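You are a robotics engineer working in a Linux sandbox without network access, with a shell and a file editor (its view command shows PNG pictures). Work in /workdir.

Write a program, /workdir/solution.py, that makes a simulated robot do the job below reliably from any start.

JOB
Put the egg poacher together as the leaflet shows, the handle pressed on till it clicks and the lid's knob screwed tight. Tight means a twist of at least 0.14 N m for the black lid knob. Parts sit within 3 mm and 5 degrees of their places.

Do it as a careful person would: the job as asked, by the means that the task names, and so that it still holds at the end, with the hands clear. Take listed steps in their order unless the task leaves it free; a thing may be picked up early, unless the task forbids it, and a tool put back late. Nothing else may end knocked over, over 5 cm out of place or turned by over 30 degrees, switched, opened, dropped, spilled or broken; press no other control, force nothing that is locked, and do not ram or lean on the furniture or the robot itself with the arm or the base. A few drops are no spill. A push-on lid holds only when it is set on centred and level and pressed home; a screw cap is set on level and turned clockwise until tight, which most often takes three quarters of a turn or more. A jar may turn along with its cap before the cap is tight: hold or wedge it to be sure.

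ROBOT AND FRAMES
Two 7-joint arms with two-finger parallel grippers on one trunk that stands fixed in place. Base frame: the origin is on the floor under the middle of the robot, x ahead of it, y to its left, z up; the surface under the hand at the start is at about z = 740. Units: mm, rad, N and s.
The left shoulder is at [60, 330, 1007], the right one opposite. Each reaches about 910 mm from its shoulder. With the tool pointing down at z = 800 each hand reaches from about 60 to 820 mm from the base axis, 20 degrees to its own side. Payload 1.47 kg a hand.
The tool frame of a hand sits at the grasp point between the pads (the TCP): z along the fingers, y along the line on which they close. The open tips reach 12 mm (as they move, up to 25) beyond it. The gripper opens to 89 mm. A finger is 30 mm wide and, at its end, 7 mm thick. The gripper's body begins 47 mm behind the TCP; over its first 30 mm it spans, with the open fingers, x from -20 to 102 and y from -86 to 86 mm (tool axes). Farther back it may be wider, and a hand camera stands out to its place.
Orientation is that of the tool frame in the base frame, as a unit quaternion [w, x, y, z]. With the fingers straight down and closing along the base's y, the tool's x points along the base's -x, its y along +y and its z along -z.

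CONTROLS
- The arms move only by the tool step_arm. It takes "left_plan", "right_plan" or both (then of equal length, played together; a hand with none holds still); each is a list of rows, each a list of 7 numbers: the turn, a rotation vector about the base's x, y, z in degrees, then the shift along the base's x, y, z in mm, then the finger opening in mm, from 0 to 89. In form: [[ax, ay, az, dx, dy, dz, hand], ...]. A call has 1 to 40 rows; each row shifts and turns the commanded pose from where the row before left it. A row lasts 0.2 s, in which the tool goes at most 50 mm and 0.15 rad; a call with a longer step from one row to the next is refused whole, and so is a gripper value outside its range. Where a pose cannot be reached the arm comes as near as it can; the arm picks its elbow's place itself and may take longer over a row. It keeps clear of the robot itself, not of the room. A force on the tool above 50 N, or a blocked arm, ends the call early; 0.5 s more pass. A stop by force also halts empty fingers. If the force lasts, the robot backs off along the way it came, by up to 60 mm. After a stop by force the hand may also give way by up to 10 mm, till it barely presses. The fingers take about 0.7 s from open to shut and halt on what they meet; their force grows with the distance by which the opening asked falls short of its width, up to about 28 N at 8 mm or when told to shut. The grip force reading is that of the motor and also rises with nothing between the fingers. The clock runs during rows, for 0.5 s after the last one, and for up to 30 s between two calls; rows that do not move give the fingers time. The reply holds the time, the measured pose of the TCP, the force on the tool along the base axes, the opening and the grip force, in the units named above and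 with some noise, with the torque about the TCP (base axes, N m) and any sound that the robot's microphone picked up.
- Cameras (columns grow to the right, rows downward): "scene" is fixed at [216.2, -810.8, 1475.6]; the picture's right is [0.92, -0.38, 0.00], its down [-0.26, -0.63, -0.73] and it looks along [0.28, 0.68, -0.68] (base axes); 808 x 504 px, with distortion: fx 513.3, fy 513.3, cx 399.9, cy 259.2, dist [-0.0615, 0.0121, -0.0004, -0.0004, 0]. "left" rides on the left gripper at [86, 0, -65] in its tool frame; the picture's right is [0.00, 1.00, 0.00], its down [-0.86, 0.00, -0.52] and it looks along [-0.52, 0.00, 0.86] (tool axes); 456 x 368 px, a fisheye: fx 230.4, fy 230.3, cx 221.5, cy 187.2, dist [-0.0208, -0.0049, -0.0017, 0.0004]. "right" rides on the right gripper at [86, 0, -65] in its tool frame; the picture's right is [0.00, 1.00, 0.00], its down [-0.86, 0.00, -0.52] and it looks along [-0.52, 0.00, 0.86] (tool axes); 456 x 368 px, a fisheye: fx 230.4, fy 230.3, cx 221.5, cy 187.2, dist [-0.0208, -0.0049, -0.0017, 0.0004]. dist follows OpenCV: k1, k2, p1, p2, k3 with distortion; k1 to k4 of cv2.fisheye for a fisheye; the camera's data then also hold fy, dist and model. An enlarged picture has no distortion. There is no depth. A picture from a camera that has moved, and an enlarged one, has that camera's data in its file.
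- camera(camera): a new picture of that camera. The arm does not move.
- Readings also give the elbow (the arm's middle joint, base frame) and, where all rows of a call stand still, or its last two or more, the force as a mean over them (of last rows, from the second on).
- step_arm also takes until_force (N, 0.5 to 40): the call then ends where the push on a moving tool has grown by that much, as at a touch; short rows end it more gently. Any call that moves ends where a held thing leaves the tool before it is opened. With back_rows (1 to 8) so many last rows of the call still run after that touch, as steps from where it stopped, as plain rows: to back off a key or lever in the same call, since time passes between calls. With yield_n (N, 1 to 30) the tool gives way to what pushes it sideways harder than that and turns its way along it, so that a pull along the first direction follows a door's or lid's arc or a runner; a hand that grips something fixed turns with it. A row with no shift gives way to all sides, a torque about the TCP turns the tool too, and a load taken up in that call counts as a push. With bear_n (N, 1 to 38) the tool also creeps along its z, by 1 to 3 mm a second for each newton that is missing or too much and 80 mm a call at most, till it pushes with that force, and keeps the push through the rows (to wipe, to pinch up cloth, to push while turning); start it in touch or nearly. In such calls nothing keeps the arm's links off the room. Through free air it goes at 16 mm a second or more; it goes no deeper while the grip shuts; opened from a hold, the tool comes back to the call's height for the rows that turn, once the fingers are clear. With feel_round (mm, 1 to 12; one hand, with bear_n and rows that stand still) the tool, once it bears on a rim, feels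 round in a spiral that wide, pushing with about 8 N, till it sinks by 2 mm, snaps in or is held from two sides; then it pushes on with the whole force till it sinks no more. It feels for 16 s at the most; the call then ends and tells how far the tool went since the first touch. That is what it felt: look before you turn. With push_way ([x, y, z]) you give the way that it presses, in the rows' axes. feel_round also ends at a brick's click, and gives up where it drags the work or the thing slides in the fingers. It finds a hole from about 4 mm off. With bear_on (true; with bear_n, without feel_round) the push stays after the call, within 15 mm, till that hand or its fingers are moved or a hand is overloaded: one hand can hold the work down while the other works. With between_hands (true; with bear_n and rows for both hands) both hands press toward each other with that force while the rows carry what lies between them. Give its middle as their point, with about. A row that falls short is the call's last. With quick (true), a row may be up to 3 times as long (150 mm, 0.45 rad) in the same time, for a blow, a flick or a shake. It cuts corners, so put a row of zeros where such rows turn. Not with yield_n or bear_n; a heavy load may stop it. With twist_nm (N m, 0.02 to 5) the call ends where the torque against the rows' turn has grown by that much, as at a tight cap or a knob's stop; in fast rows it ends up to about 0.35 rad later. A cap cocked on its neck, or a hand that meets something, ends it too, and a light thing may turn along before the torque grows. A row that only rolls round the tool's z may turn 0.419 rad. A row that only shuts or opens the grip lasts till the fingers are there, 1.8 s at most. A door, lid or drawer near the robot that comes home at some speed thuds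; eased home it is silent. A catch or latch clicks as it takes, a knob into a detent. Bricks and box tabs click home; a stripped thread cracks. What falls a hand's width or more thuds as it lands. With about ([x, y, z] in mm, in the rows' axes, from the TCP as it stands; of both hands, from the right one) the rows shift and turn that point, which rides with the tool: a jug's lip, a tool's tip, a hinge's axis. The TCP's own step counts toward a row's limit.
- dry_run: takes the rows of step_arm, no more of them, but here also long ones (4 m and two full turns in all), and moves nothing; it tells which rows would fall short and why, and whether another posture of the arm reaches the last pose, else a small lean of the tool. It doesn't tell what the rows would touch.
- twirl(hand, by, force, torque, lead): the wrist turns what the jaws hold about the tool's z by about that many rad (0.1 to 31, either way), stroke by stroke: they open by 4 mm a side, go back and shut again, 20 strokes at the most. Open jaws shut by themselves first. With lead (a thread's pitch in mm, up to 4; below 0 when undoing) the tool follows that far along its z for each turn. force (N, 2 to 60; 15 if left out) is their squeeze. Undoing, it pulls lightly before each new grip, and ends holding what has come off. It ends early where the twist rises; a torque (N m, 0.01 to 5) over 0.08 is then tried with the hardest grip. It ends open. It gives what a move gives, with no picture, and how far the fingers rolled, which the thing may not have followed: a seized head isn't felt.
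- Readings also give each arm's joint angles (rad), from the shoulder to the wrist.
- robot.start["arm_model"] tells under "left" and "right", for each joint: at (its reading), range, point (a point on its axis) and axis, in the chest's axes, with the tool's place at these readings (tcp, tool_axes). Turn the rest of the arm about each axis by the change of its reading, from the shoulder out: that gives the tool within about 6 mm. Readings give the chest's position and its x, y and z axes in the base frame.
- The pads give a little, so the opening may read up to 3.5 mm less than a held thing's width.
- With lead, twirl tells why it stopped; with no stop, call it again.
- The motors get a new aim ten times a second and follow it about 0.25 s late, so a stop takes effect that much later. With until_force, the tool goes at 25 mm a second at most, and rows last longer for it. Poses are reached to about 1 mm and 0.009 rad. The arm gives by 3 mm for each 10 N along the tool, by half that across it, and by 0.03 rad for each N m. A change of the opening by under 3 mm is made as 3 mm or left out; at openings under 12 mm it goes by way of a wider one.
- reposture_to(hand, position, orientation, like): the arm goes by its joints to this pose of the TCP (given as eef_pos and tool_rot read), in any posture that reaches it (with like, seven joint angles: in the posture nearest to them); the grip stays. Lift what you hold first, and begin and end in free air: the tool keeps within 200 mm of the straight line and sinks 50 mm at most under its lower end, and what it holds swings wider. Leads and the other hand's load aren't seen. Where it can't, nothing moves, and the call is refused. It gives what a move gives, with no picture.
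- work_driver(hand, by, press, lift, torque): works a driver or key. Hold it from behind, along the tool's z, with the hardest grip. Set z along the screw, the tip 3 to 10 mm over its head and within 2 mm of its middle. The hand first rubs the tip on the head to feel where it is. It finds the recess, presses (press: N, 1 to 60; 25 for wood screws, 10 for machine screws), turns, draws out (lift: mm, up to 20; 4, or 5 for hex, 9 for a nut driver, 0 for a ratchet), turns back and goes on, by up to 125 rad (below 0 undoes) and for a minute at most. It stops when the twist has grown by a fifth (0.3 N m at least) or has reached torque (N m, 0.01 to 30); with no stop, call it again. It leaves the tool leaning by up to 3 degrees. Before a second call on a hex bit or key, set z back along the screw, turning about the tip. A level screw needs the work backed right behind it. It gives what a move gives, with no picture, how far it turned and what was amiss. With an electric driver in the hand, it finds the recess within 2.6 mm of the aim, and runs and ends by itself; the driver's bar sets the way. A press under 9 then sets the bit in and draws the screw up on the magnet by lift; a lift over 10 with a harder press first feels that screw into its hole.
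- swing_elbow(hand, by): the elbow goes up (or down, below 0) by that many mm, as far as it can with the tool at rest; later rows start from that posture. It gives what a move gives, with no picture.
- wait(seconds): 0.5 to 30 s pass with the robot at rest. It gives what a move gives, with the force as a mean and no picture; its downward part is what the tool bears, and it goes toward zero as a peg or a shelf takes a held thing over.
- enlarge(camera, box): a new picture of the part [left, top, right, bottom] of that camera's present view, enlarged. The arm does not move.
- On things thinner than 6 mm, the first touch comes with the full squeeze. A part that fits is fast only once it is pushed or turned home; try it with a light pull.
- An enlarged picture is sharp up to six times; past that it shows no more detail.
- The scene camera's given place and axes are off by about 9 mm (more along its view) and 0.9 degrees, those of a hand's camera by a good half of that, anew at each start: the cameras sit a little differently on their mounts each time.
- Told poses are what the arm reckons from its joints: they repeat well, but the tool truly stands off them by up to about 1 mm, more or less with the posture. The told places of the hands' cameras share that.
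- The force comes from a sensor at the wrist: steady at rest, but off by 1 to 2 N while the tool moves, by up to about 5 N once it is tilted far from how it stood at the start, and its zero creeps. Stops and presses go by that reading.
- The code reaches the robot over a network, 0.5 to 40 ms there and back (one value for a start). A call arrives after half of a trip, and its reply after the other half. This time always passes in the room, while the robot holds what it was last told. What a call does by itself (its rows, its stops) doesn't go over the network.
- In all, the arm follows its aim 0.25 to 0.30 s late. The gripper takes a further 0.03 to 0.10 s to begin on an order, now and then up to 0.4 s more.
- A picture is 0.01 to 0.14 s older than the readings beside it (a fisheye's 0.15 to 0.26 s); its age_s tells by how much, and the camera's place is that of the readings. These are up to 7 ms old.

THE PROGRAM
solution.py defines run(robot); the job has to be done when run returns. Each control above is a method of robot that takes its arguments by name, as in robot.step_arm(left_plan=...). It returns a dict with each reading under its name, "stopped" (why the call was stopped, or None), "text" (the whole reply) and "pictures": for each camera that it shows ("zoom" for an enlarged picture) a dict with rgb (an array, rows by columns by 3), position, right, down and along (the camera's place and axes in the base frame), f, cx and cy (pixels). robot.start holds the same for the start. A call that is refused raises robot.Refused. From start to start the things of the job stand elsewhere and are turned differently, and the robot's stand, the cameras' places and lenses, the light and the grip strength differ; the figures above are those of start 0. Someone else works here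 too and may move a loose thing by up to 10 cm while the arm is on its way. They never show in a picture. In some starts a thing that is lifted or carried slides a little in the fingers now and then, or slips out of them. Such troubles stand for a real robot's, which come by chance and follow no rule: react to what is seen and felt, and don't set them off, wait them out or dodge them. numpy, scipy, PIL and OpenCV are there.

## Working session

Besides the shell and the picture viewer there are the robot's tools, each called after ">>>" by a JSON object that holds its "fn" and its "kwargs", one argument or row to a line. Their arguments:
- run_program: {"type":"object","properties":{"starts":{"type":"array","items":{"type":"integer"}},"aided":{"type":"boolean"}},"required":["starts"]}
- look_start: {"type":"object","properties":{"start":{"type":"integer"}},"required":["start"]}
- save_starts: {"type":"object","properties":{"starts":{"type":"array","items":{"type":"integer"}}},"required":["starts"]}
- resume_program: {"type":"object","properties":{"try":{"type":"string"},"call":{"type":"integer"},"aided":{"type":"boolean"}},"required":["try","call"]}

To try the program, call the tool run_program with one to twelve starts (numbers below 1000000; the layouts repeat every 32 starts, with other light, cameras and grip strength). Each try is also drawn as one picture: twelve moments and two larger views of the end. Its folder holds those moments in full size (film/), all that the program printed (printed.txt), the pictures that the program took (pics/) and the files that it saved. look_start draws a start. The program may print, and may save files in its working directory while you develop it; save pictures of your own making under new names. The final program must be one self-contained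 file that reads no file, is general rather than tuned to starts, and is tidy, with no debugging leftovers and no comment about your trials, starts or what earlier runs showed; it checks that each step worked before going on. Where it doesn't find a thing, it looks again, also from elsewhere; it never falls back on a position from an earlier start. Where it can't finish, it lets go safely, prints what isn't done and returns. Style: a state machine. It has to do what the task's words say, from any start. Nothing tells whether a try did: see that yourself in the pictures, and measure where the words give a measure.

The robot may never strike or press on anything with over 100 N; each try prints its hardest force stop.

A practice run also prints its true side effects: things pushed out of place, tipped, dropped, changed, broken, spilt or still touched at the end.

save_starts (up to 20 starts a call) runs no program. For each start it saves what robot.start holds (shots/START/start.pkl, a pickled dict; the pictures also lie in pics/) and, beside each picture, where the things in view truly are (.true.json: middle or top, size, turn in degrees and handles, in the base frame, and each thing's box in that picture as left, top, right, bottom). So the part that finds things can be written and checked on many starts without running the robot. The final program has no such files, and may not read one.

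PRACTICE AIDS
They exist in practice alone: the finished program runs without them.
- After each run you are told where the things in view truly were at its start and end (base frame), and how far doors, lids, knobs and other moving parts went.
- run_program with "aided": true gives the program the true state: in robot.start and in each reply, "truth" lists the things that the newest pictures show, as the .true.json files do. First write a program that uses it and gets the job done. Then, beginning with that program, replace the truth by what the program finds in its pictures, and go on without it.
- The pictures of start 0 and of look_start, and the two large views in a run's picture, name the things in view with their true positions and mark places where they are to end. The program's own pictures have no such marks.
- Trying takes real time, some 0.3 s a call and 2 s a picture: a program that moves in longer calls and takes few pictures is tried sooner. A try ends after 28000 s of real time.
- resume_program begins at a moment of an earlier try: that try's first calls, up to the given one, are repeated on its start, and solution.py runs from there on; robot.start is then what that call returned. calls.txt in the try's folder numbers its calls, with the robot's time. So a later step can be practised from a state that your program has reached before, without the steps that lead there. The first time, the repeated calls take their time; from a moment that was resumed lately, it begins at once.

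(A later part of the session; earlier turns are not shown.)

```bash
cd /workdir; cat src/b_vision.py
```

```text
# ------------------------------------------------------------------------------- pictures

def outline(points, eye, step):
    """Evenly spaced points on the outline of a convex solid, and the way it runs there."""
    rays = points - eye
    middle = rays.mean(0) / np.linalg.norm(rays.mean(0))
    across = np.linalg.svd(middle[None])[2][1:]
    if np.dot(np.cross(*across), middle) < 0:
        across = across[::-1]
    flat = rays @ across.T / np.maximum(rays @ middle, 1)[:, None]
    corners = points[cv2.convexHull(flat.astype(np.float32), returnPoints=False)[:, 0]]
    sides = np.roll(corners, -1, 0) - corners
    lengths = np.linalg.norm(sides, axis=1) + 1e-9
    ends = np.cumsum(lengths)
    along = np.arange(step / 2, ends[-1], step)
    side = np.searchsorted(ends, along)
    ways = sides[side] / lengths[side, None]
    return corners[side] + ways * (along - ends[side] + lengths[side])[:, None], ways


class Camera:
    """What has been learnt about one hand's camera."""

    def __init__(self):
        self.mount = np.eye(4)      # its true pose in the frame that it is told to have
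        self.calibrated = False


class View:
    """One picture of a hand's camera, with the geometry to read it."""

    def __init__(self, picture, camera, tool, opening):
        self.camera, self.tool = camera, tool
        rgb = np.asarray(picture["rgb"], np.float32)
        self.channels = {"light": rgb.mean(2),
                         "green": rgb[..., 1] - (rgb[..., 0] + rgb[..., 2]) / 2}
        u, _, vt = np.linalg.svd(np.array([picture[k] for k in ("right", "down", "along")]).T)
        self.told = pose_of(picture["position"])
        self.told[:3, :3] = u @ vt
        self.focal = np.array([picture["f"], picture.get("fy", picture["f"])], float)
        self.centre = np.array([picture["cx"], picture["cy"]], float)
        self.fisheye = picture["dist"] if picture.get("model") == "fisheye" else None
        self.clear = np.zeros(rgb.shape[:2], np.uint8)
        self.clear[4:-4, 4:-4] = 1
        if self.fisheye is not None:
            rows, columns = np.indices(self.clear.shape)
            self.clear[np.hypot(columns - self.centre[0], rows - self.centre[1])
                       > 1.02 * self.focal[0]] = 0
        for box in gripper_boxes(opening):
            self.hide(apply(tool, list(product(*box))), 2 if camera.calibrated else 7)

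    @property
    def eye(self):
        return (self.told @ self.camera.mount)[:3, 3]

    def pixels(self, points, mount=None):
        frame = self.told @ (self.camera.mount if mount is None else mount)
        local = (points - frame[:3, 3]) @ frame[:3, :3]
        if self.fisheye is None:
            scale = 1 / np.maximum(local[..., 2], 1)
        else:
            radius = np.hypot(local[..., 0], local[..., 1]) + 1e-9
            angle = np.arctan2(radius, local[..., 2])
            bend = np.polyval([*self.fisheye[::-1], 1], np.minimum(angle, 1.3) ** 2)
            scale = angle * bend / radius
        return self.centre + self.focal * local[..., :2] * scale[..., None]

    def silhouette(self, points, margin=0):
        """The mask of the pixels that a convex solid covers."""
        mask = np.zeros_like(self.clear)
        border = np.clip(self.pixels(outline(points, self.eye, 1.5)[0]), -5000, 5000)
        polygon = [np.round(border * 8).astype(np.int32)]
        cv2.fillPoly(mask, polygon, 1, shift=3)
        width = 2 + 2 * margin * self.focal[0] / np.linalg.norm(points.mean(0) - self.eye)
        cv2.polylines(mask, polygon, True, 1, int(width), shift=3)
        return mask

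    def hide(self, points, margin):
        """Leaves what a convex solid covers out of all later measurements."""
        self.clear &= 1 - self.silhouette(points, margin)


def lookup(mask, pixels):
    return map_coordinates(mask, [pixels[:, 1], pixels[:, 0]], order=0) > 0


# -------------------------------------------------------------------------- outline fitting

EDGE_CONTRAST = {"light": 0.2, "green": 0.04}   # slope of a clear edge, per pixel and brightness
EDGE_STRENGTH = {       # from the rise of both channels on the way out of a solid
    "steel": lambda light, green: green,
    "hole": lambda light, green: -green,
    "dark": lambda light, green: 1.5 * light,
    "black": lambda light, green: light + green / 2,
    "tab": lambda light, green: 1.5 * abs(light) + green / 2,
    "any": lambda light, green: np.maximum(1.5 * abs(light), abs(green)),
}
FAINTEST_EDGE, SLOT_DARKNESS = 0.3, 0.25


class Edges:
    """Points on a part's outline in one view, and the edge strength across it at each."""

    def __init__(self, view, solids, pose, reach):
        self.view = view
        placed = [apply(pose, solid.points) for solid in solids]
        masks = [view.silhouette(points, 0.3) if solid.opaque else None
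                 for solid, points in zip(solids, placed)]
        samples = []
        for index, solid in enumerate(solids):
            points, ways = outline(placed[index], view.eye, 0.5 + np.ptp(solid.points, axis=0).max() / 50)
            free = view.clear.copy()
            for other, mask in enumerate(masks):
                if other != index and mask is not None and solids[other].layer >= solid.layer:
                    free &= 1 - mask
            seen = lookup(free, view.pixels(points))
            samples.append((points[seen], ways[seen], np.full(seen.sum(), index)))
        points, ways, self.solid = (np.concatenate(column) for column in zip(*samples))
        self.points = apply(inverse(pose), points)
        self.pixels = view.pixels(points)
        along = view.pixels(points + 0.1 * ways) - self.pixels
        along /= np.linalg.norm(along, axis=1, keepdims=True) + 1e-12
        self.normals = np.column_stack([along[:, 1], -along[:, 0]])
        self.scale = view.focal[0] / np.linalg.norm(points - view.eye, axis=1)     # pixels a mm
        self.half = int(2 * (reach * self.scale.max(initial=0) + 1.5))
        self.strength = self.profiles(solids, along)

    def profiles(self, solids, along):
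        """The edge strength along each normal, in steps of half a pixel."""
        steps = np.arange(-self.half - 6, self.half + 7) / 2
        grid = (self.pixels[:, None, None] + steps[:, None, None] * self.normals[:, None, None]
                + np.arange(-1.5, 2)[:, None] * along[:, None, None])

        samples = {name: map_coordinates(channel, [grid[..., 1], grid[..., 0]], order=1, mode="nearest").mean(2)
                   for name, channel in self.view.channels.items()}
        level = samples["light"].mean(1, keepdims=True) + 20
        light, green = (2 * gaussian_filter1d(samples[name], 2, axis=1, order=1) / level / contrast
                        for name, contrast in EDGE_CONTRAST.items())
        strength = np.zeros_like(light)
        for index, solid in enumerate(solids):
            rows = self.solid == index
            strength[rows] = EDGE_STRENGTH[solid.edge](light[rows], green[rows])
        return strength[:, 6:-6]

    def offsets(self, pose, mount=None):
        """How far each point moves along its normal if the part has this pose."""
        moved = self.view.pixels(apply(pose, self.points), mount) - self.pixels
        return (moved * self.normals).sum(1) / self.scale

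    def peaks(self):
        """The offset of the strongest edge on each normal, and whether there is one."""
        best = self.strength[:, 1:-1].argmax(1) + 1
        before, top, after = (self.strength[np.arange(len(best)), best + k] for k in (-1, 0, 1))
        between = np.clip(0.5 * (before - after) / np.minimum(before - 2 * top + after, -1e-6), -1, 1)
        found = (top > FAINTEST_EDGE) & (top >= before) & (top >= after)
        return (best + between - self.half) / 2 / self.scale, found

    def support(self, offsets, slack):
        """For each row of offsets, the sum of the edge strength within slack of them."""
        if not len(self.points):
            return np.zeros(len(offsets))
        near = maximum_filter1d(self.strength, 1 + 2 * int(2 * slack * self.scale.mean()), axis=1)
        near = np.tanh(np.maximum(near, 0) ** 2 * 2)
        index = np.clip(np.round(2 * offsets * self.scale).astype(int) + self.half, 0, 2 * self.half)
        return near[np.arange(len(self.points)), index].sum(1)


@dataclass
class Fit:
    pose: np.ndarray
    matched: int        # outline points that lie on an edge in the pictures
    visible: int

    @property
    def quality(self):
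        return self.matched / max(self.visible, 20)


def nudged(pose, change, pivot):
    """The pose after a shift and a turn, given in a frame that rides with it."""
    return pose @ pivot @ pose_of(change[:3], change[3:6]) @ inverse(pivot)


def solve(misses, spread, start, tolerance):
    """Robust least squares; spread tells how far each unknown may stray from zero."""
    free = np.flatnonzero(spread)
    values = np.array(start, float)
    for _ in range(6):
        miss = misses(values)
        slopes = np.column_stack([(misses(values + 0.01 * np.eye(len(values))[k]) - miss) / 0.01
                                  for k in free])
        weights = 1 / (1 + (miss / tolerance) ** 2) ** 2 / tolerance ** 2 / 8
        prior = 1 / np.asarray(spread, float)[free] ** 2
        values[free] -= np.linalg.solve(slopes.T @ (slopes * weights[:, None]) + np.diag(prior),
                                        slopes.T @ (miss * weights) + prior * values[free])
    return values


def sweep(views, solids, pose, ranges, pivot):
    """Tries all changes within ranges (three shifts, three turns) for the best outline."""
    free = np.flatnonzero(ranges)
    size = max(np.linalg.norm(apply(inverse(pivot), solid.points), axis=1).max() for solid in solids)
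    levers = np.array([1, 1, 1, *[np.radians(size)] * 3])
    extents = np.asarray(ranges) * levers
    step = max(0.6, (np.prod(2 * extents[free]) / 5000) ** (1 / len(free)))
    counts = np.ceil(extents[free] / step).astype(int)
    changes = np.array(list(product(*[np.linspace(-ranges[k], ranges[k], 2 * count + 1)
                                      for k, count in zip(free, counts)])))
    score = np.zeros(len(changes))
    for view in views:
        edges = Edges(view, solids, pose, np.linalg.norm(extents))
        slopes = np.array([edges.offsets(nudged(pose, np.eye(6)[k], pivot)) for k in free])
        score += edges.support(changes @ slopes, step * 0.6)
    best = np.zeros(6)
    best[free] = changes[score.argmax()]
    return best


def fit_outline(views, solids, pose, ranges, spread, pivot=np.eye(4)):
    """Fits a part's pose to the views: a sweep over ranges, then least squares on the edges."""
    change = sweep(views, solids, pose, ranges, pivot) if np.any(ranges) else np.zeros(6)
    for reach in (2.5, 1.2, 0.6):
        edges = [Edges(view, solids, nudged(pose, change, pivot), reach) for view in views]
        peaks = [each.peaks() for each in edges]

        def misses(values):
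            trial = nudged(pose, values, pivot)
            return np.concatenate([(each.offsets(trial) - offset)[found]
                                   for each, (offset, found) in zip(edges, peaks)])

        change = solve(misses, spread, change, reach / 2 + 0.2)
    pose = nudged(pose, change, pivot)
    matched = sum((found & (abs(each.offsets(pose) - offset) < 0.35 + 0.8 / each.scale)).sum()
                  for each, (offset, found) in zip(edges, peaks))
    return Fit(pose, int(matched), sum(len(each.points) for each in edges))


def fit_standing(views, solids, pose, reach, turn=0, pivot=np.eye(4)):
    """Fits a part that stands upright at a known height, within a reach and a turn of the pose."""
    fit = fit_outline(views, solids, pose, (reach, reach, 0, 0, 0, turn * (turn > 3)),
                      (reach + 1, reach + 1, 1, 0, 0, turn), pivot)
    fit.pose[2, 3] = pose[2, 3]
    return fit


def leaning(kind, tilt, way, raised=0):
    """The pose of a part that leans one way, its lowest point raised this far over the origin."""
    pose = upright(yaw=way) @ pose_of(turn=(0, tilt, 0))
    return shifted(pose, z=raised - apply(pose, kind.points)[:, 2].min())


def on_any_ground(solids):
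    """The solids as they show where the green table may not be behind them."""
    return [replace(solid, edge="any") if solid.edge in ("steel", "hole") else solid for solid in solids]


def fit_leaning(views, kind, pose):
    """Fits a rack or lid that may lie at any slant: first by its rim, then as a whole."""
    for reach in (16, 8, 4):
        pose = fit_outline(views, kind.solids[:1], pose, (reach, reach, reach, reach / 2, reach / 2, 0),
                           (20, 20, 20, 10, 10, 0)).pose
    return fit_outline(views, on_any_ground(kind.solids), pose,
                       (0, 0, 0, 0, 0, kind.symmetry / 2), (3, 3, 3, 2, 2, 45))


def fit_tumbled(views, kind, guess):
    """Fits a handle, cup or knob that may lie any way round: first its axis, then its turn about that."""
    if kind is HANDLE:
        pivot, spins = pose_of(kind.middle, (0, 90, 0)), range(0, 180, 30)
        axes = [guess @ pivot @ pose_of((0, 0, along), (end, 0, 0)) for along in (-36, 0, 36) for end in (0, 180)]
        ranges = np.array([12, 8, 20, 6, 12, 0])
    else:
        pivot, spins = pose_of(kind.middle), range(0, 360, 30) if kind is CUP else [0]
        axes = [upright(*apply(guess, kind.middle), way) @ pose_of(turn=(0, tilt, 0))
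                for tilt in range(0, 181, 30) for way in range(0, 360, 45 if tilt % 180 else 360)]
        ranges = np.array([12, 12, 12, 15, 15, 0])

    def fit(pose, ranges):
        solids = kind.solids if pose[2, 2] > 0.4 else kind.shell
        return fit_outline(views, solids[:-1] if kind is CUP and not ranges[5] else solids, pose, ranges,
                           (20, 20, 20, 15, 15, ranges[5]), pivot)

    fits = sorted((fit(axis @ inverse(pivot), ranges) for axis in axes), key=lambda each: -each.quality)
    pose = best_fit(fit(each.pose, ranges / 2) for each in fits[:4]).pose
    return best_fit(fit(nudged(pose, (0, 0, 0, 0, 0, spin), pivot), (3, 3, 0, 0, 0, 15 * bool(kind.symmetry)))
                    for spin in spins)


def find_slot(views, pose):
    """The handle's pose, rolled over if its dark slot shows on the other face."""
    def darkness(pose):
        seen = []
        for view in views:
            eye = apply(inverse(pose), view.eye)
            pixels = view.pixels(apply(pose, list(product((-4, 0, 4), (-1, 0, 1, -9, 9), [0]))))
            if eye[2] < -0.25 * np.linalg.norm(eye) and lookup(view.clear, pixels).all():
                light = map_coordinates(view.channels["light"], pixels.T[::-1], order=1).reshape(3, 5) + 5
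                seen.append(1 - light[:, :3].mean() / np.median(light[:, 3:]))
        return max(seen, default=SLOT_DARKNESS)

    find_slot.last = [round(float(darkness(p)), 2) for p in (pose, pose @ pose_of((0, 0, HANDLE_TOP), (180, 0, 0)))]
    return max(pose, pose @ pose_of((0, 0, HANDLE_TOP), (180, 0, 0)), key=darkness)


def best_fit(fits):
    return max(fits, key=lambda fit: fit.quality)


def likeliest(first, *others):
    """The first fit, unless another one is clearly better."""
    best = best_fit(others)
    return best if best.quality > first.quality + 0.05 else first


def find_tab(view, pose):
    """The cup's pose, turned to where its tab shows beyond its flange."""
    flange, tab = CUP.solids[0], replace(CUP.solids[-1], edge="black", layer=0)

    def support(yaw):
        edges = Edges(view, [flange, tab], pose @ upright(yaw=yaw), 0.8)
        edges.strength[edges.solid == 0] = 0
        return edges.support(np.zeros((1, len(edges.points))), 0.8)[0]

    return pose @ upright(yaw=max(range(0, 360, 3), key=support))


def calibrate(views, kind, pose):
    """Finds how the camera sits on its mount, from views of one part from several sides.

    Gives the share of the outline that is then matched in the worst view.
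    """
    camera = views[0].camera
    fits = [fit_outline([view], kind.solids, pose, (24, 24, 12, 0, 0, 0),
                        (30, 30, 15, 1, 1, 10 if kind.symmetry else 0)) for view in views]
    poses, mount = [each.pose for each in fits], camera.mount
    spread = [30, 30, 1, 0.1, 0.1, 10 if kind.symmetry else 0, 8, 8, 8, 1.5, 1.5, 1.5]
    values = np.zeros(12)
    for reach, tolerance in ((1.2, 20), (2.5, 1), (1.2, 0.5), (0.8, 0.4)):
        edges = [Edges(view, kind.solids, seen, reach) for view, seen in zip(views, poses)]
        peaks = [each.peaks() for each in edges]

        def misses(trial):
            part, lens = pose @ pose_of(trial[:3], trial[3:6]), mount @ pose_of(trial[6:9], trial[9:])
            return np.concatenate([(each.offsets(part, lens) - offset)[found]
                                   for each, (offset, found) in zip(edges, peaks)])

        values = solve(misses, np.multiply(spread, max(1, tolerance)), values, tolerance)
        camera.mount = mount @ pose_of(values[6:9], values[9:])
        poses = [pose @ pose_of(values[:3], values[3:6])] * len(views)
    matched = [(found & (abs(each.offsets(poses[0]) - offset) < 0.8)).mean()
               for each, (offset, found) in zip(edges, peaks)]
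    return min(matched)


# ------------------------------------------------------------------------------ table map

CELL = 2.5
MAP_X, MAP_Y = np.meshgrid(np.arange(100, 1200, CELL), np.arange(-850, 850, CELL), indexing="ij")


def ring(low, high):
    return lambda u, v: (np.hypot(u, v) >= low) & (np.hypot(u, v) <= high)


def holes(radius):
    offset = HOLE_CIRCLE / np.sqrt(2)
    return lambda u, v: np.hypot(abs(u) - offset, abs(v) - offset) < radius


def shaft(margin):
    return lambda u, v: (abs(u) < 86 + margin) & (abs(v) < 12 + margin)


PATTERNS = {    # height, half size, where the part is, where bare table is, turns to try
    PAN: (PAN_RIM, 120, ring(85, 100), ring(104, 118)),
    LID: (10, 120, ring(93, 101), lambda u, v: ring(60, 86)(u, v) | ring(107, 118)(u, v)),
    RACK: (2, 110, lambda u, v: ring(14, 93)(u, v) & ~holes(34)(u, v),
           lambda u, v: holes(29)(u, v) | ring(98, 108)(u, v), range(0, 90, 5)),
    HANDLE: (10, 110, shaft(0), lambda u, v: shaft(18)(u, v) & ~shaft(6)(u, v), range(0, 180, 4)),
    CUP: (24, 55, ring(0, 34), ring(39, 52)),
    KNOB: (20, 35, ring(0, 17), ring(23, 34)),
}


class TableMap:
    """Wide views of the table, laid over each other on level planes, to find things roughly."""

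    def __init__(self, views):
        self.views = views
        self.clear = [view.clear.copy() for view in views]
        self.covered, self.black = zip(*map(self.classify, views))
        bare = cv2.morphologyEx((self.layer(0, unseen=1) < 0.4).astype(np.uint8),
                                cv2.MORPH_OPEN, np.ones((9, 9), np.uint8))
        rows, columns = (np.flatnonzero(counts > 250 / CELL) for counts in (bare.sum(1), bare.sum(0)))
        if not len(rows) or not len(columns):
            raise Trouble("the table is not in view")
        self.corners = np.array([(MAP_X[rows[end], 0], MAP_Y[0, columns[end]]) for end in (0, -1)])
        self.on_table = np.zeros_like(bare)
        self.on_table[rows[0] + 4:rows[-1] - 3, columns[0] + 4:columns[-1] - 3] = 1

    def classify(self, view):
        """For each pixel, how unlike the green table it looks, and how black."""
        light, green = (cv2.GaussianBlur(view.channels[name], (0, 0), 0.8) for name in ("light", "green"))
        green = green / (light + 10)
        pixels = self.place(view, 0)[0][::4, ::4].reshape(-1, 2)
        pixels = pixels[lookup(view.clear, pixels)].astype(int)
        greens, lights = green[pixels[:, 1], pixels[:, 0]], light[pixels[:, 1], pixels[:, 0]]
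        greenest = greens > np.percentile(greens, 70)
        light = light / np.median(lights[greenest])
        grey = (np.median(greens[greenest]) - green - 0.055) / 0.06
        covered = np.clip(np.maximum((0.5 - light) / 0.15, grey), 0, 1)
        return covered, covered * np.clip((0.75 - light) / 0.15, 0, 1)

    def place(self, view, height):
        """Where the cells at a height lie in a view, and how well it sees them."""
        cells = np.dstack([MAP_X, MAP_Y, np.full_like(MAP_X, TABLE_Z + height)])
        rays = view.eye - cells
        weights = 1e4 * rays[..., 2] ** 2 / (rays ** 2).sum(2) ** 2
        return view.pixels(cells).astype(np.float32), weights

    def layer(self, height, unseen=0, black=False):
        """How surely something, or something black, covers each cell of the plane at that height."""
        total, weight = 1e-6 * unseen, 1e-6
        for view, clear, covered in zip(self.views, self.clear, self.black if black else self.covered):
            pixels, weights = self.place(view, height)
            weights = weights * cv2.remap(clear, pixels, None, cv2.INTER_NEAREST)
            total = total + weights * cv2.remap(covered, pixels, None, cv2.INTER_LINEAR)
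            weight = weight + weights
        return (total / weight).astype(np.float32)

    def erase(self, points, margin=5):
        """Takes a thing that has been found out of the views."""
        for view, clear in zip(self.views, self.clear):
            clear &= 1 - view.silhouette(points, margin)

    def match(self, layer, size, inside, outside, yaws=(0,)):
        """The best place for a pattern, and its score: the cover inside less that outside."""
        cells = np.arange(-(size // CELL), size // CELL + 1) * CELL
        best = -1, None
        for yaw in yaws:
            (c, s), x, y = heading(yaw), cells[:, None], cells[None, :]
            u, v = c * x + s * y, c * y - s * x
            plus, minus = inside(u, v), outside(u, v)
            score = cv2.filter2D(layer, -1, (plus / plus.sum() - minus / minus.sum()).astype(np.float32))
            cell = np.unravel_index((score * self.on_table).argmax(), score.shape)
            if score[cell] > best[0]:
                best = score[cell], upright(MAP_X[cell], MAP_Y[cell], TABLE_Z, yaw)
        return best

    def find_leaflet(self):
        """The pose of the middle of the leaflet's lower edge, x pointing into it."""
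        score, pose = self.match(
            self.layer(0) * self.on_table, 250, lambda u, v: (abs(u - 30) < 30) & (abs(v) < LEAFLET_HALF),
            lambda u, v: (abs(u) < 30) & (abs(v) < LEAFLET_HALF + 30) & ((u < 0) | (abs(v) > LEAFLET_HALF)),
            range(-44, 45, 2))
        if score < 0.55:
            return None
        top = LEAFLET_TOP * np.tan(np.radians(LEAFLET_LEAN))
        self.erase(apply(pose, [(x, side * LEAFLET_HALF, z) for side in (-1, 1)
                                for x, z in ((0, 0), (top, LEAFLET_TOP), (LEAFLET_DEPTH, 0))]), 12)
        return pose

    def find(self, kind):
        """The pose of the clearest part of this kind that is not found yet, or None."""
        height, *pattern = PATTERNS[kind]
        score, pose = self.match(np.maximum(self.layer(height), 1 - self.on_table), *pattern)
        if score < {LID: 0.3, PAN: 0.4}.get(kind, 0.6):
            return None
        if kind is PAN:
            pose = pose @ upright(yaw=self.bracket_yaw(pose))
            self.erase(apply(pose, PAN_HULL))
        if kind is HANDLE:
            pose = pose @ upright(-HANDLE_MIDDLE)
        if kind is CUP:
            self.erase(apply(pose, lathe((36, 43), (36, 25), (22, 0))))
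        for solid in kind.solids:
            self.erase(apply(pose, solid.points))
        return pose

    def find_astray(self, kind):
        """The pose of a part that lies askew or on top of something, found by its outline, or None."""
        for view, clear in zip(self.views, self.clear):
            table = self.place(view, 0)[0][self.on_table > 0].astype(np.int32)
            clear &= cv2.fillConvexPoly(0 * clear, cv2.convexHull(table), 1)
        layers = [self.layer(height, black=kind in BLACK)[::2, ::2] for height in range(0, 220, 10)]

        def cover(points):
            cells = np.round(points / (2 * CELL, 2 * CELL, 10)).astype(int)
            return sum(np.roll(layers[z], (-x, -y), (0, 1)) for x, y, z in cells) / len(cells)

        best = 0.15, None
        for tilt, way, raised in product(range(1, 41, 6), range(0, 360, 6 if kind is HANDLE else 20),
                                         (0, 20, 40, PAN_RIM)):
            pose = leaning(kind, tilt, way, raised)
            rim, ways = outline(apply(pose, kind.points), np.array([0, 0, 1e4]), np.ptp(kind.points) / 10)
            outward = np.cross([0, 0, 1], ways)
            score = (cover(rim - 4 * outward) - cover(rim + 8 * outward)) * self.on_table[::2, ::2]
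            cell = np.unravel_index(score.argmax(), score.shape)
            if score[cell] > best[0]:
                best = score[cell], shifted(pose, MAP_X[::2, ::2][cell], MAP_Y[::2, ::2][cell], TABLE_Z)
        self.score = best[0]
        return best[1]

    def bracket_yaw(self, pose):
        """The way in which a narrow thing sticks out from the pan's rim."""
        layer = self.layer(BRACKET_TOP)

        def mean(yaw, offsets):
            cells = apply(pose @ upright(yaw=yaw), list(product(range(112, 146, 3), offsets, [0])))
            return map_coordinates(layer, ((cells[:, :2] - [MAP_X[0, 0], MAP_Y[0, 0]]) / CELL).T, order=1).mean()

        return max(range(360), key=lambda yaw: mean(yaw, (-10, -5, 0, 5, 10)) - mean(yaw, (-22, -17, 17, 22)))
```

```bash
cd /workdir; cat src/c_hand.py src/d_scene.py
```

```text
# ---------------------------------------------------------------------------------- hands

FINGERS_DOWN = np.diag([1.0, -1.0, -1.0, 1.0])
EYE_IN_TOOL = np.array([86.0, 0.0, -65.0])
UPPER_ARM, FOREARM, FOREARM_DROOP, WRIST_OFFSET, WRIST_BEHIND_TCP = 298, 351, 13, 76, 247
LONGEST_STRETCH, WIDEST_TWIST, ROW_TURN = 640, 162, 8
USUAL_POSTURE = (0, -5, 0, 120, 0, 72, 0)


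def tool_pose(position, facing, pitch=0):
    """Fingers down, the camera on the side of `facing`; pitch swings the fingers to that side."""
    return upright(*position, facing) @ FINGERS_DOWN @ pose_of(turn=(0, pitch, 0))


class Hand:
    """One arm with its gripper and camera."""

    def __init__(self, robot, name, readings):
        self.robot, self.name, self.readings = robot, name, readings
        self.side = 1 if name == "left" else -1
        self.shoulder = np.array([60, 330 * self.side, 1007])
        self.home = self.join([470, 370 * self.side, 1030, 0, 0, 0, 0])
        self.camera = Camera()
        self.asked_opening = 89
        self.load = None        # the part in the fingers
        self.held = None        # its pose in the tool frame
        self.heard_snap = False

    def read(self, key):
        return np.array(self.readings[f"{self.name}_{key}"], float)

    @property
    def pose(self):
        w, x, y, z = self.read("tool_rot")
        pose = pose_of(self.read("eef_pos"))
        pose[:3, :3] = Rotation.from_quat([x, y, z, w]).as_matrix()
        return pose

    @property
    def opening(self):
        return float(self.read("opening"))

    def holds(self, width):
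        """Whether the fingers squeeze a thing of about this width."""
        return self.read("grip_force") > 8 and abs(self.opening - width) < 5

    def lowest(self):
        """The height of the gripper's lowest point."""
        return apply(self.pose, gripper_points(round(self.opening)))[:, 2].min()

    # What the arm can reach.

    def to_wrist(self, tool):
        """The way from the shoulder to the point of the tool's axis that lies at the wrist."""
        return tool[:3, 3] - WRIST_BEHIND_TCP * tool[:3, 2] - self.shoulder

    def stretch(self, tool):
        """How far the arm has to stretch from the shoulder to the wrist."""
        way = self.to_wrist(tool)
        along = way @ tool[:3, 2]
        return np.hypot(along, np.linalg.norm(way - along * tool[:3, 2]) - WRIST_OFFSET)

    def posture(self, tool):
        """How steeply the upper arm rises, and how far the tool is bent from the forearm."""
        way, stretch = self.to_wrist(tool), self.stretch(tool)
        ahead, aside, up = upright(yaw=bearing(way))[:3, :3].T @ tool[:3, 2]
        slope = np.arctan2(way[2] - WRIST_OFFSET * ahead, np.hypot(*way[:2]) + WRIST_OFFSET * up)
        at_shoulder, at_wrist = (np.arccos((near ** 2 + stretch ** 2 - far ** 2) / (2 * near * stretch))
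                                 for near, far in ((UPPER_ARM, FOREARM), (FOREARM, UPPER_ARM)))
        bend = slope - at_wrist - np.arctan2(up, ahead) + abs(aside) / 2
        return np.degrees(slope + at_shoulder), np.degrees(bend) - FOREARM_DROOP

    def split(self, tool):
        """Position, lean and twist. The twist is zero midway between the last joint's stops."""
        axis = np.array([tool[1, 2], -tool[0, 2], 0])
        lean = axis / (np.linalg.norm(axis) + 1e-12) * tilt_of(tool)
        facing = yaw_of(pose_of(turn=-lean) @ tool)
        return np.array([*tool[:3, 3], *lean, wrap(facing - bearing(self.to_wrist(tool)))])

    def join(self, values):
        leaning = pose_of(values[:3], values[3:6])
        azimuth = bearing(self.to_wrist(leaning @ FINGERS_DOWN))
        return leaning @ upright(yaw=azimuth + values[6]) @ FINGERS_DOWN

    def twist(self, tool):
        return self.split(tool)[6]

    def strain(self, tool):
        """The cost of a pose: zero at ease, infinite out of reach or across the other arm's way."""
        stretch = self.stretch(tool)
        if not 210 < stretch < LONGEST_STRETCH:
            return np.inf
        twist, (rise, bend) = abs(self.twist(tool)), self.posture(tool)
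        across = tilt_of(tool) > 55 and self.side * (self.shoulder + self.to_wrist(tool))[1] < 0
        if twist > WIDEST_TWIST or bend < 14 or across:
            return np.inf
        return (max(0, stretch - 605) / 10 + max(0, twist - 120) / 15
                + max(0, 24 - bend) / 4 + max(0, rise - 100) / 8)

    def within_reach(self, tool):
        """The pose, drawn toward the shoulder as far as the arm's length asks."""
        while self.stretch(tool) > LONGEST_STRETCH:
            way = self.to_wrist(tool)
            tool = shifted(tool, *(-4 * way / np.linalg.norm(way)))
        return tool

    # Moves.

    def call(self, control, **arguments):
        """Runs a control. True if a touch or a twist that was asked for ended it."""
        reply = getattr(self.robot, control)(**arguments)
        self.readings.update(reply)
        self.heard_snap |= "snap" in str(reply.get("heard"))
        if reply["stopped"] and "asked" not in reply["stopped"]:
            raise Trouble(reply["stopped"])
        return bool(reply["stopped"])

    def play(self, rows, **options):
        """Runs rows of turn and shift. True if a touch or a twist that was asked for ended them."""
        rows = [[*map(float, row), float(self.asked_opening)] for row in rows]
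        return any(self.call("step_arm", **{f"{self.name}_plan": rows[first:first + 40]}, **options)
                   for first in range(0, len(rows), 40))

    def follow(self, poses, rest=0, **options):
        poses = [self.pose, *poses]
        rows = [[*turn_between(a, b), *(b[:3, 3] - a[:3, 3])] for a, b in zip(poses, poses[1:])]
        return self.play(rows + [[0] * 6] * rest, **options)

    def path(self, goals, speed):
        """The poses, one for each row, on straight legs through the goals."""
        here, poses = self.split(self.pose), []
        last_joint = self.side * np.degrees(self.read("joint angles")[6])
        here[6] = last_joint + wrap(here[6] - last_joint)
        for goal in goals:
            there = self.split(goal)
            stop = max(172, abs(here[6]))
            there[6] = min(there[6], there[6] - 360, there[6] + 360,
                           key=lambda twist: abs(twist - here[6]) + 30 * max(0, abs(twist) - stop))
            count = 1 + int(max(np.linalg.norm(there[:3] - here[:3]) / speed, abs(there[6] - here[6]) / ROW_TURN))
            while True:
                leg = [self.join(values) for values in np.linspace(here, there, count + 1)]
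                widest = max(apart(a, b)[1] for a, b in zip(leg, leg[1:]))
                if widest <= ROW_TURN:
                    break
                count = max(count + 1, int(count * widest / ROW_TURN))
            poses += [self.within_reach(pose) for pose in leg[1:-1]] + leg[-1:]
            here = there
        return poses

    def move(self, *goals, speed=35):
        """Moves through free air and comes to rest."""
        for _ in range(2):
            poses = self.path(goals, speed)
            for first in range(0, len(poses), 12):
                self.raise_elbow()
                self.follow(poses[first:first + 12], rest=2 if first + 12 >= len(poses) else 0)
            distance, angle = apart(self.pose, goals[-1])
            if distance < 2.5 and angle < 1.5:
                return
            goals = goals[-1:]
        raise Trouble(f"the {self.name} hand did not get to its goal")

    def settle(self, goal):
        """Moves to a goal that is near, more exactly."""
        for _ in range(4):
            self.follow(self.path([goal], 10), rest=1)
            if apart(self.pose, goal)[0] < 0.3:
                return

    def raise_elbow(self):
        """Brings the elbow back up if it has wandered to the side, where the walls are."""
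        elbow = (self.read("elbow") - self.shoulder)[:2]
        aside = abs(elbow @ heading(bearing(self.to_wrist(self.pose)) + 90))
        if aside > (35 if elbow[1] * self.side > 70 else 80):
            self.call("swing_elbow", hand=self.name, by=100)

    @property
    def wound_up(self):
        """Whether the shoulder has turned so far that the arm may meet a joint's stop."""
        return abs(self.read("joint angles")[[0, 2]]).max() > np.radians(100)

    def unwind(self):
        """Takes the usual posture, with the hand at home."""
        x, y, z, w = Rotation.from_matrix(self.home[:3, :3]).as_quat().tolist()
        self.call("reposture_to", hand=self.name, position=self.home[:3, 3].tolist(),
                  orientation=[w, x, y, z], like=np.radians(USUAL_POSTURE).tolist())

    def lower(self, goal, beyond=0, force=4):
        """Sinks to the goal and beyond it, slowly at the end. True if it met something."""
        above = self.pose[2, 3] - goal[2, 3]
        heights = [*np.arange(above, 7, -4), *np.arange(min(above, 6), -beyond, -1), -beyond]
        return self.follow([shifted(goal, z=height) for height in heights], until_force=force)

    def rise(self, height, speed=10):
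        self.follow(self.path([self.within_reach(shifted(self.pose, z=height))], speed))

    def grip(self, opening):
        if opening != self.asked_opening:
            self.asked_opening = opening
            self.play([[0] * 6])

    # Pictures.

    def view(self, picture):
        return View(picture, self.camera, self.pose, self.opening)

    def look(self, points=None, margin=0):
        """A new picture; an enlarged one if the points with their margin fill a part of the view."""
        if points is not None:
            wide = self.view(self.lens())
            pixels = wide.pixels(points)
            pixels = pixels[(abs(pixels - wide.centre) < wide.centre).all(1)]
            pad = 6 + margin * wide.focal[0] / np.linalg.norm(points - wide.eye, axis=1).min()
            if len(pixels) and np.ptp(pixels, axis=0).max() + 2 * pad < 290:
                half = max(38, np.ptp(pixels, axis=0).max() / 2 + pad)
                middle = (pixels.min(0) + pixels.max(0)) / 2
                limit = np.array(wide.clear.shape[::-1]) - 1
                box = [*np.maximum(middle - half, 0), *np.minimum(middle + half, limit)]
                reply = self.robot.enlarge(camera=self.name, box=[int(edge) for edge in box])
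                return self.view(reply["pictures"]["zoom"])
        return self.view(self.robot.camera(camera=self.name)["pictures"][self.name])

    def lens(self):
        """A picture like the first one, with the camera's place of now."""
        first = self.robot.start["pictures"][self.name]
        right, down, along = [0, 1, 0], [-0.856, 0, -0.517], [-0.517, 0, 0.856]
        turn = self.pose[:3, :3]
        return {**first, "position": apply(self.pose, EYE_IN_TOOL),
                "right": turn @ right, "down": turn @ down, "along": turn @ along}


# ---------------------------------------------------------------------------------- scene

@dataclass(eq=False)
class Part:
    kind: Kind
    pose: np.ndarray
    doubtful: bool = False      # it may have fallen over, or lean on something

    @property
    def points(self):
        return apply(self.pose, self.kind.points)

    @property
    def middle(self):
        return self.points.min(0) / 2 + self.points.max(0) / 2

    @property
    def top(self):
        return max(start[2] for start, _, _ in self.blocks())

    @property
    def on_table(self):
        return self.pose[2, 3] < TABLE_Z + 10

    @property
    def lies_flat(self):
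        return self.pose[2, 3] < TABLE_Z + 4 and tilt_of(self.pose) < 3

    def blocks(self):
        slope = np.hypot(*self.pose[:2, 2])
        return [(*apply(self.pose, [(start, 0, top), (end, 0, top)]) + (0, 0, radius * slope), radius)
                for start, end, radius, top in self.kind.blocks]

    def gap(self, others):
        """The level distance to the nearest of other parts; below zero if one overhangs it."""
        return min([beside(np.linspace(start, end, 12), block).min() - radius
                    for start, end, radius in self.blocks()
                    for other in others for block in other.blocks()], default=np.inf)


def beside(points, block):
    """The level distance from each point to a block's side."""
    start, end, radius = block
    way, offsets = (end - start)[:2], points[:, :2] - start[:2]
    share = np.clip(offsets @ way / max(way @ way, 1e-9), 0, 1)
    return np.linalg.norm(offsets - share[:, None] * way, axis=1) - radius


SEATS = {       # where the parts belong, in the pan's frame
    HANDLE: [upright(LUG_RADIUS, 0, BRACKET_TOP)],
    RACK: [upright(z=RACK_SEAT, yaw=yaw) for yaw in range(0, 360, 90)],
    CUP: [upright(*HOLE_CIRCLE * heading(yaw), CUP_SEAT, yaw) for yaw in HOLE_BEARINGS],
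    LID: [upright(z=LID_SEAT, yaw=yaw) for yaw in range(0, 360, 30)],
    KNOB: [upright(z=LID_SEAT + LID_BOSS, yaw=yaw) for yaw in range(0, 360, 30)],
}


class Scene:
    """Where things are believed to be."""

    def __init__(self):
        self.corners = None     # of the table: the near right and the far left one
        self.leaflet = None
        self.pan = None
        self.loose = []
        self.seated = []        # parts on the pan, posed in the pan's frame
        self.failed_grips = []  # poses of the tool
        self.taken = []         # places that looked free but were not

    def assembly(self):
        if self.pan is None:
            return []
        return [self.pan] + [Part(part.kind, self.pan.pose @ part.pose) for part in self.seated]

    def others(self, part):
        return [other for other in self.loose if other is not part]

    def in_pan(self, part):
        return np.linalg.norm(part.middle[:2] - self.pan.pose[:2, 3]) < PAN_RADIUS

    def obstacles(self, part):
        """What the fingers must keep off when they take the part."""
        return self.others(part) + ([] if self.in_pan(part) else self.assembly())

    def of(self, kind):
        return [part for part in self.loose if part.kind is kind]

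    def unchecked(self):
        """The parts that lie on the pan but are not known to sit right."""
        return [part for part in self.loose if not part.on_table]

    def doubtful(self):
        return [part for part in self.loose if part.doubtful]

    def mounted(self, kind):
        return next(part for part in self.assembly() if part.kind is kind)

    def missing(self, kind):
        """How many parts of the kind are not on the pan yet."""
        return kind.count - sum(part.kind is kind for part in self.seated)

    def lost(self, kind):
        return len(self.of(kind)) < self.missing(kind)

    def seats(self, kind):
        """The free places for a part of the kind."""
        return [self.pan.pose @ seat for seat in SEATS[kind] if not any(
            part.kind is kind and apart(part.pose, seat)[0] < 20 for part in self.seated)]

    def nearest_seat(self, part):
        return min(self.seats(part.kind), key=lambda seat: sum(apart(seat, part.pose) * np.array([10, 1])))

    def seat(self, part):
        self.loose.remove(part)
        self.seated.append(Part(part.kind, inverse(self.pan.pose) @ part.pose))

    def handle_room(self):
        """The handle as it will stick out from the pan."""
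        return Part(HANDLE, self.pan.pose @ SEATS[HANDLE][0])

    def inside_table(self, points):
        low, high = self.corners
        return np.minimum(points[:, :2] - low, high - points[:, :2]).min(1)

    def from_walls(self, points):
        """Walls may stand at the table's far edge and at its sides."""
        if self.corners is None:
            return np.full(len(points), np.inf)
        ahead = np.maximum(points, [self.corners[0, 0] + 300, -np.inf, -np.inf])
        return self.inside_table(ahead) + 20

    def from_leaflet(self, points):
        if self.leaflet is None:
            return np.full(len(points), np.inf)
        x, y, z = apply(inverse(self.leaflet), points).T
        c, s = heading(LEAFLET_LEAN)
        return np.max([abs(y) - LEAFLET_HALF, z * s - x * c, -x, z - LEAFLET_TOP], axis=0) - 6

    def clearance(self, points, parts=()):
        """How far the points stay from the parts, the leaflet and the walls."""
        gaps = [self.from_walls(points), self.from_leaflet(points)]
        gaps += [np.maximum(beside(points, block), points[:, 2] - block[0][2])
                 for part in parts for block in part.blocks()]
        return np.min(gaps)
```

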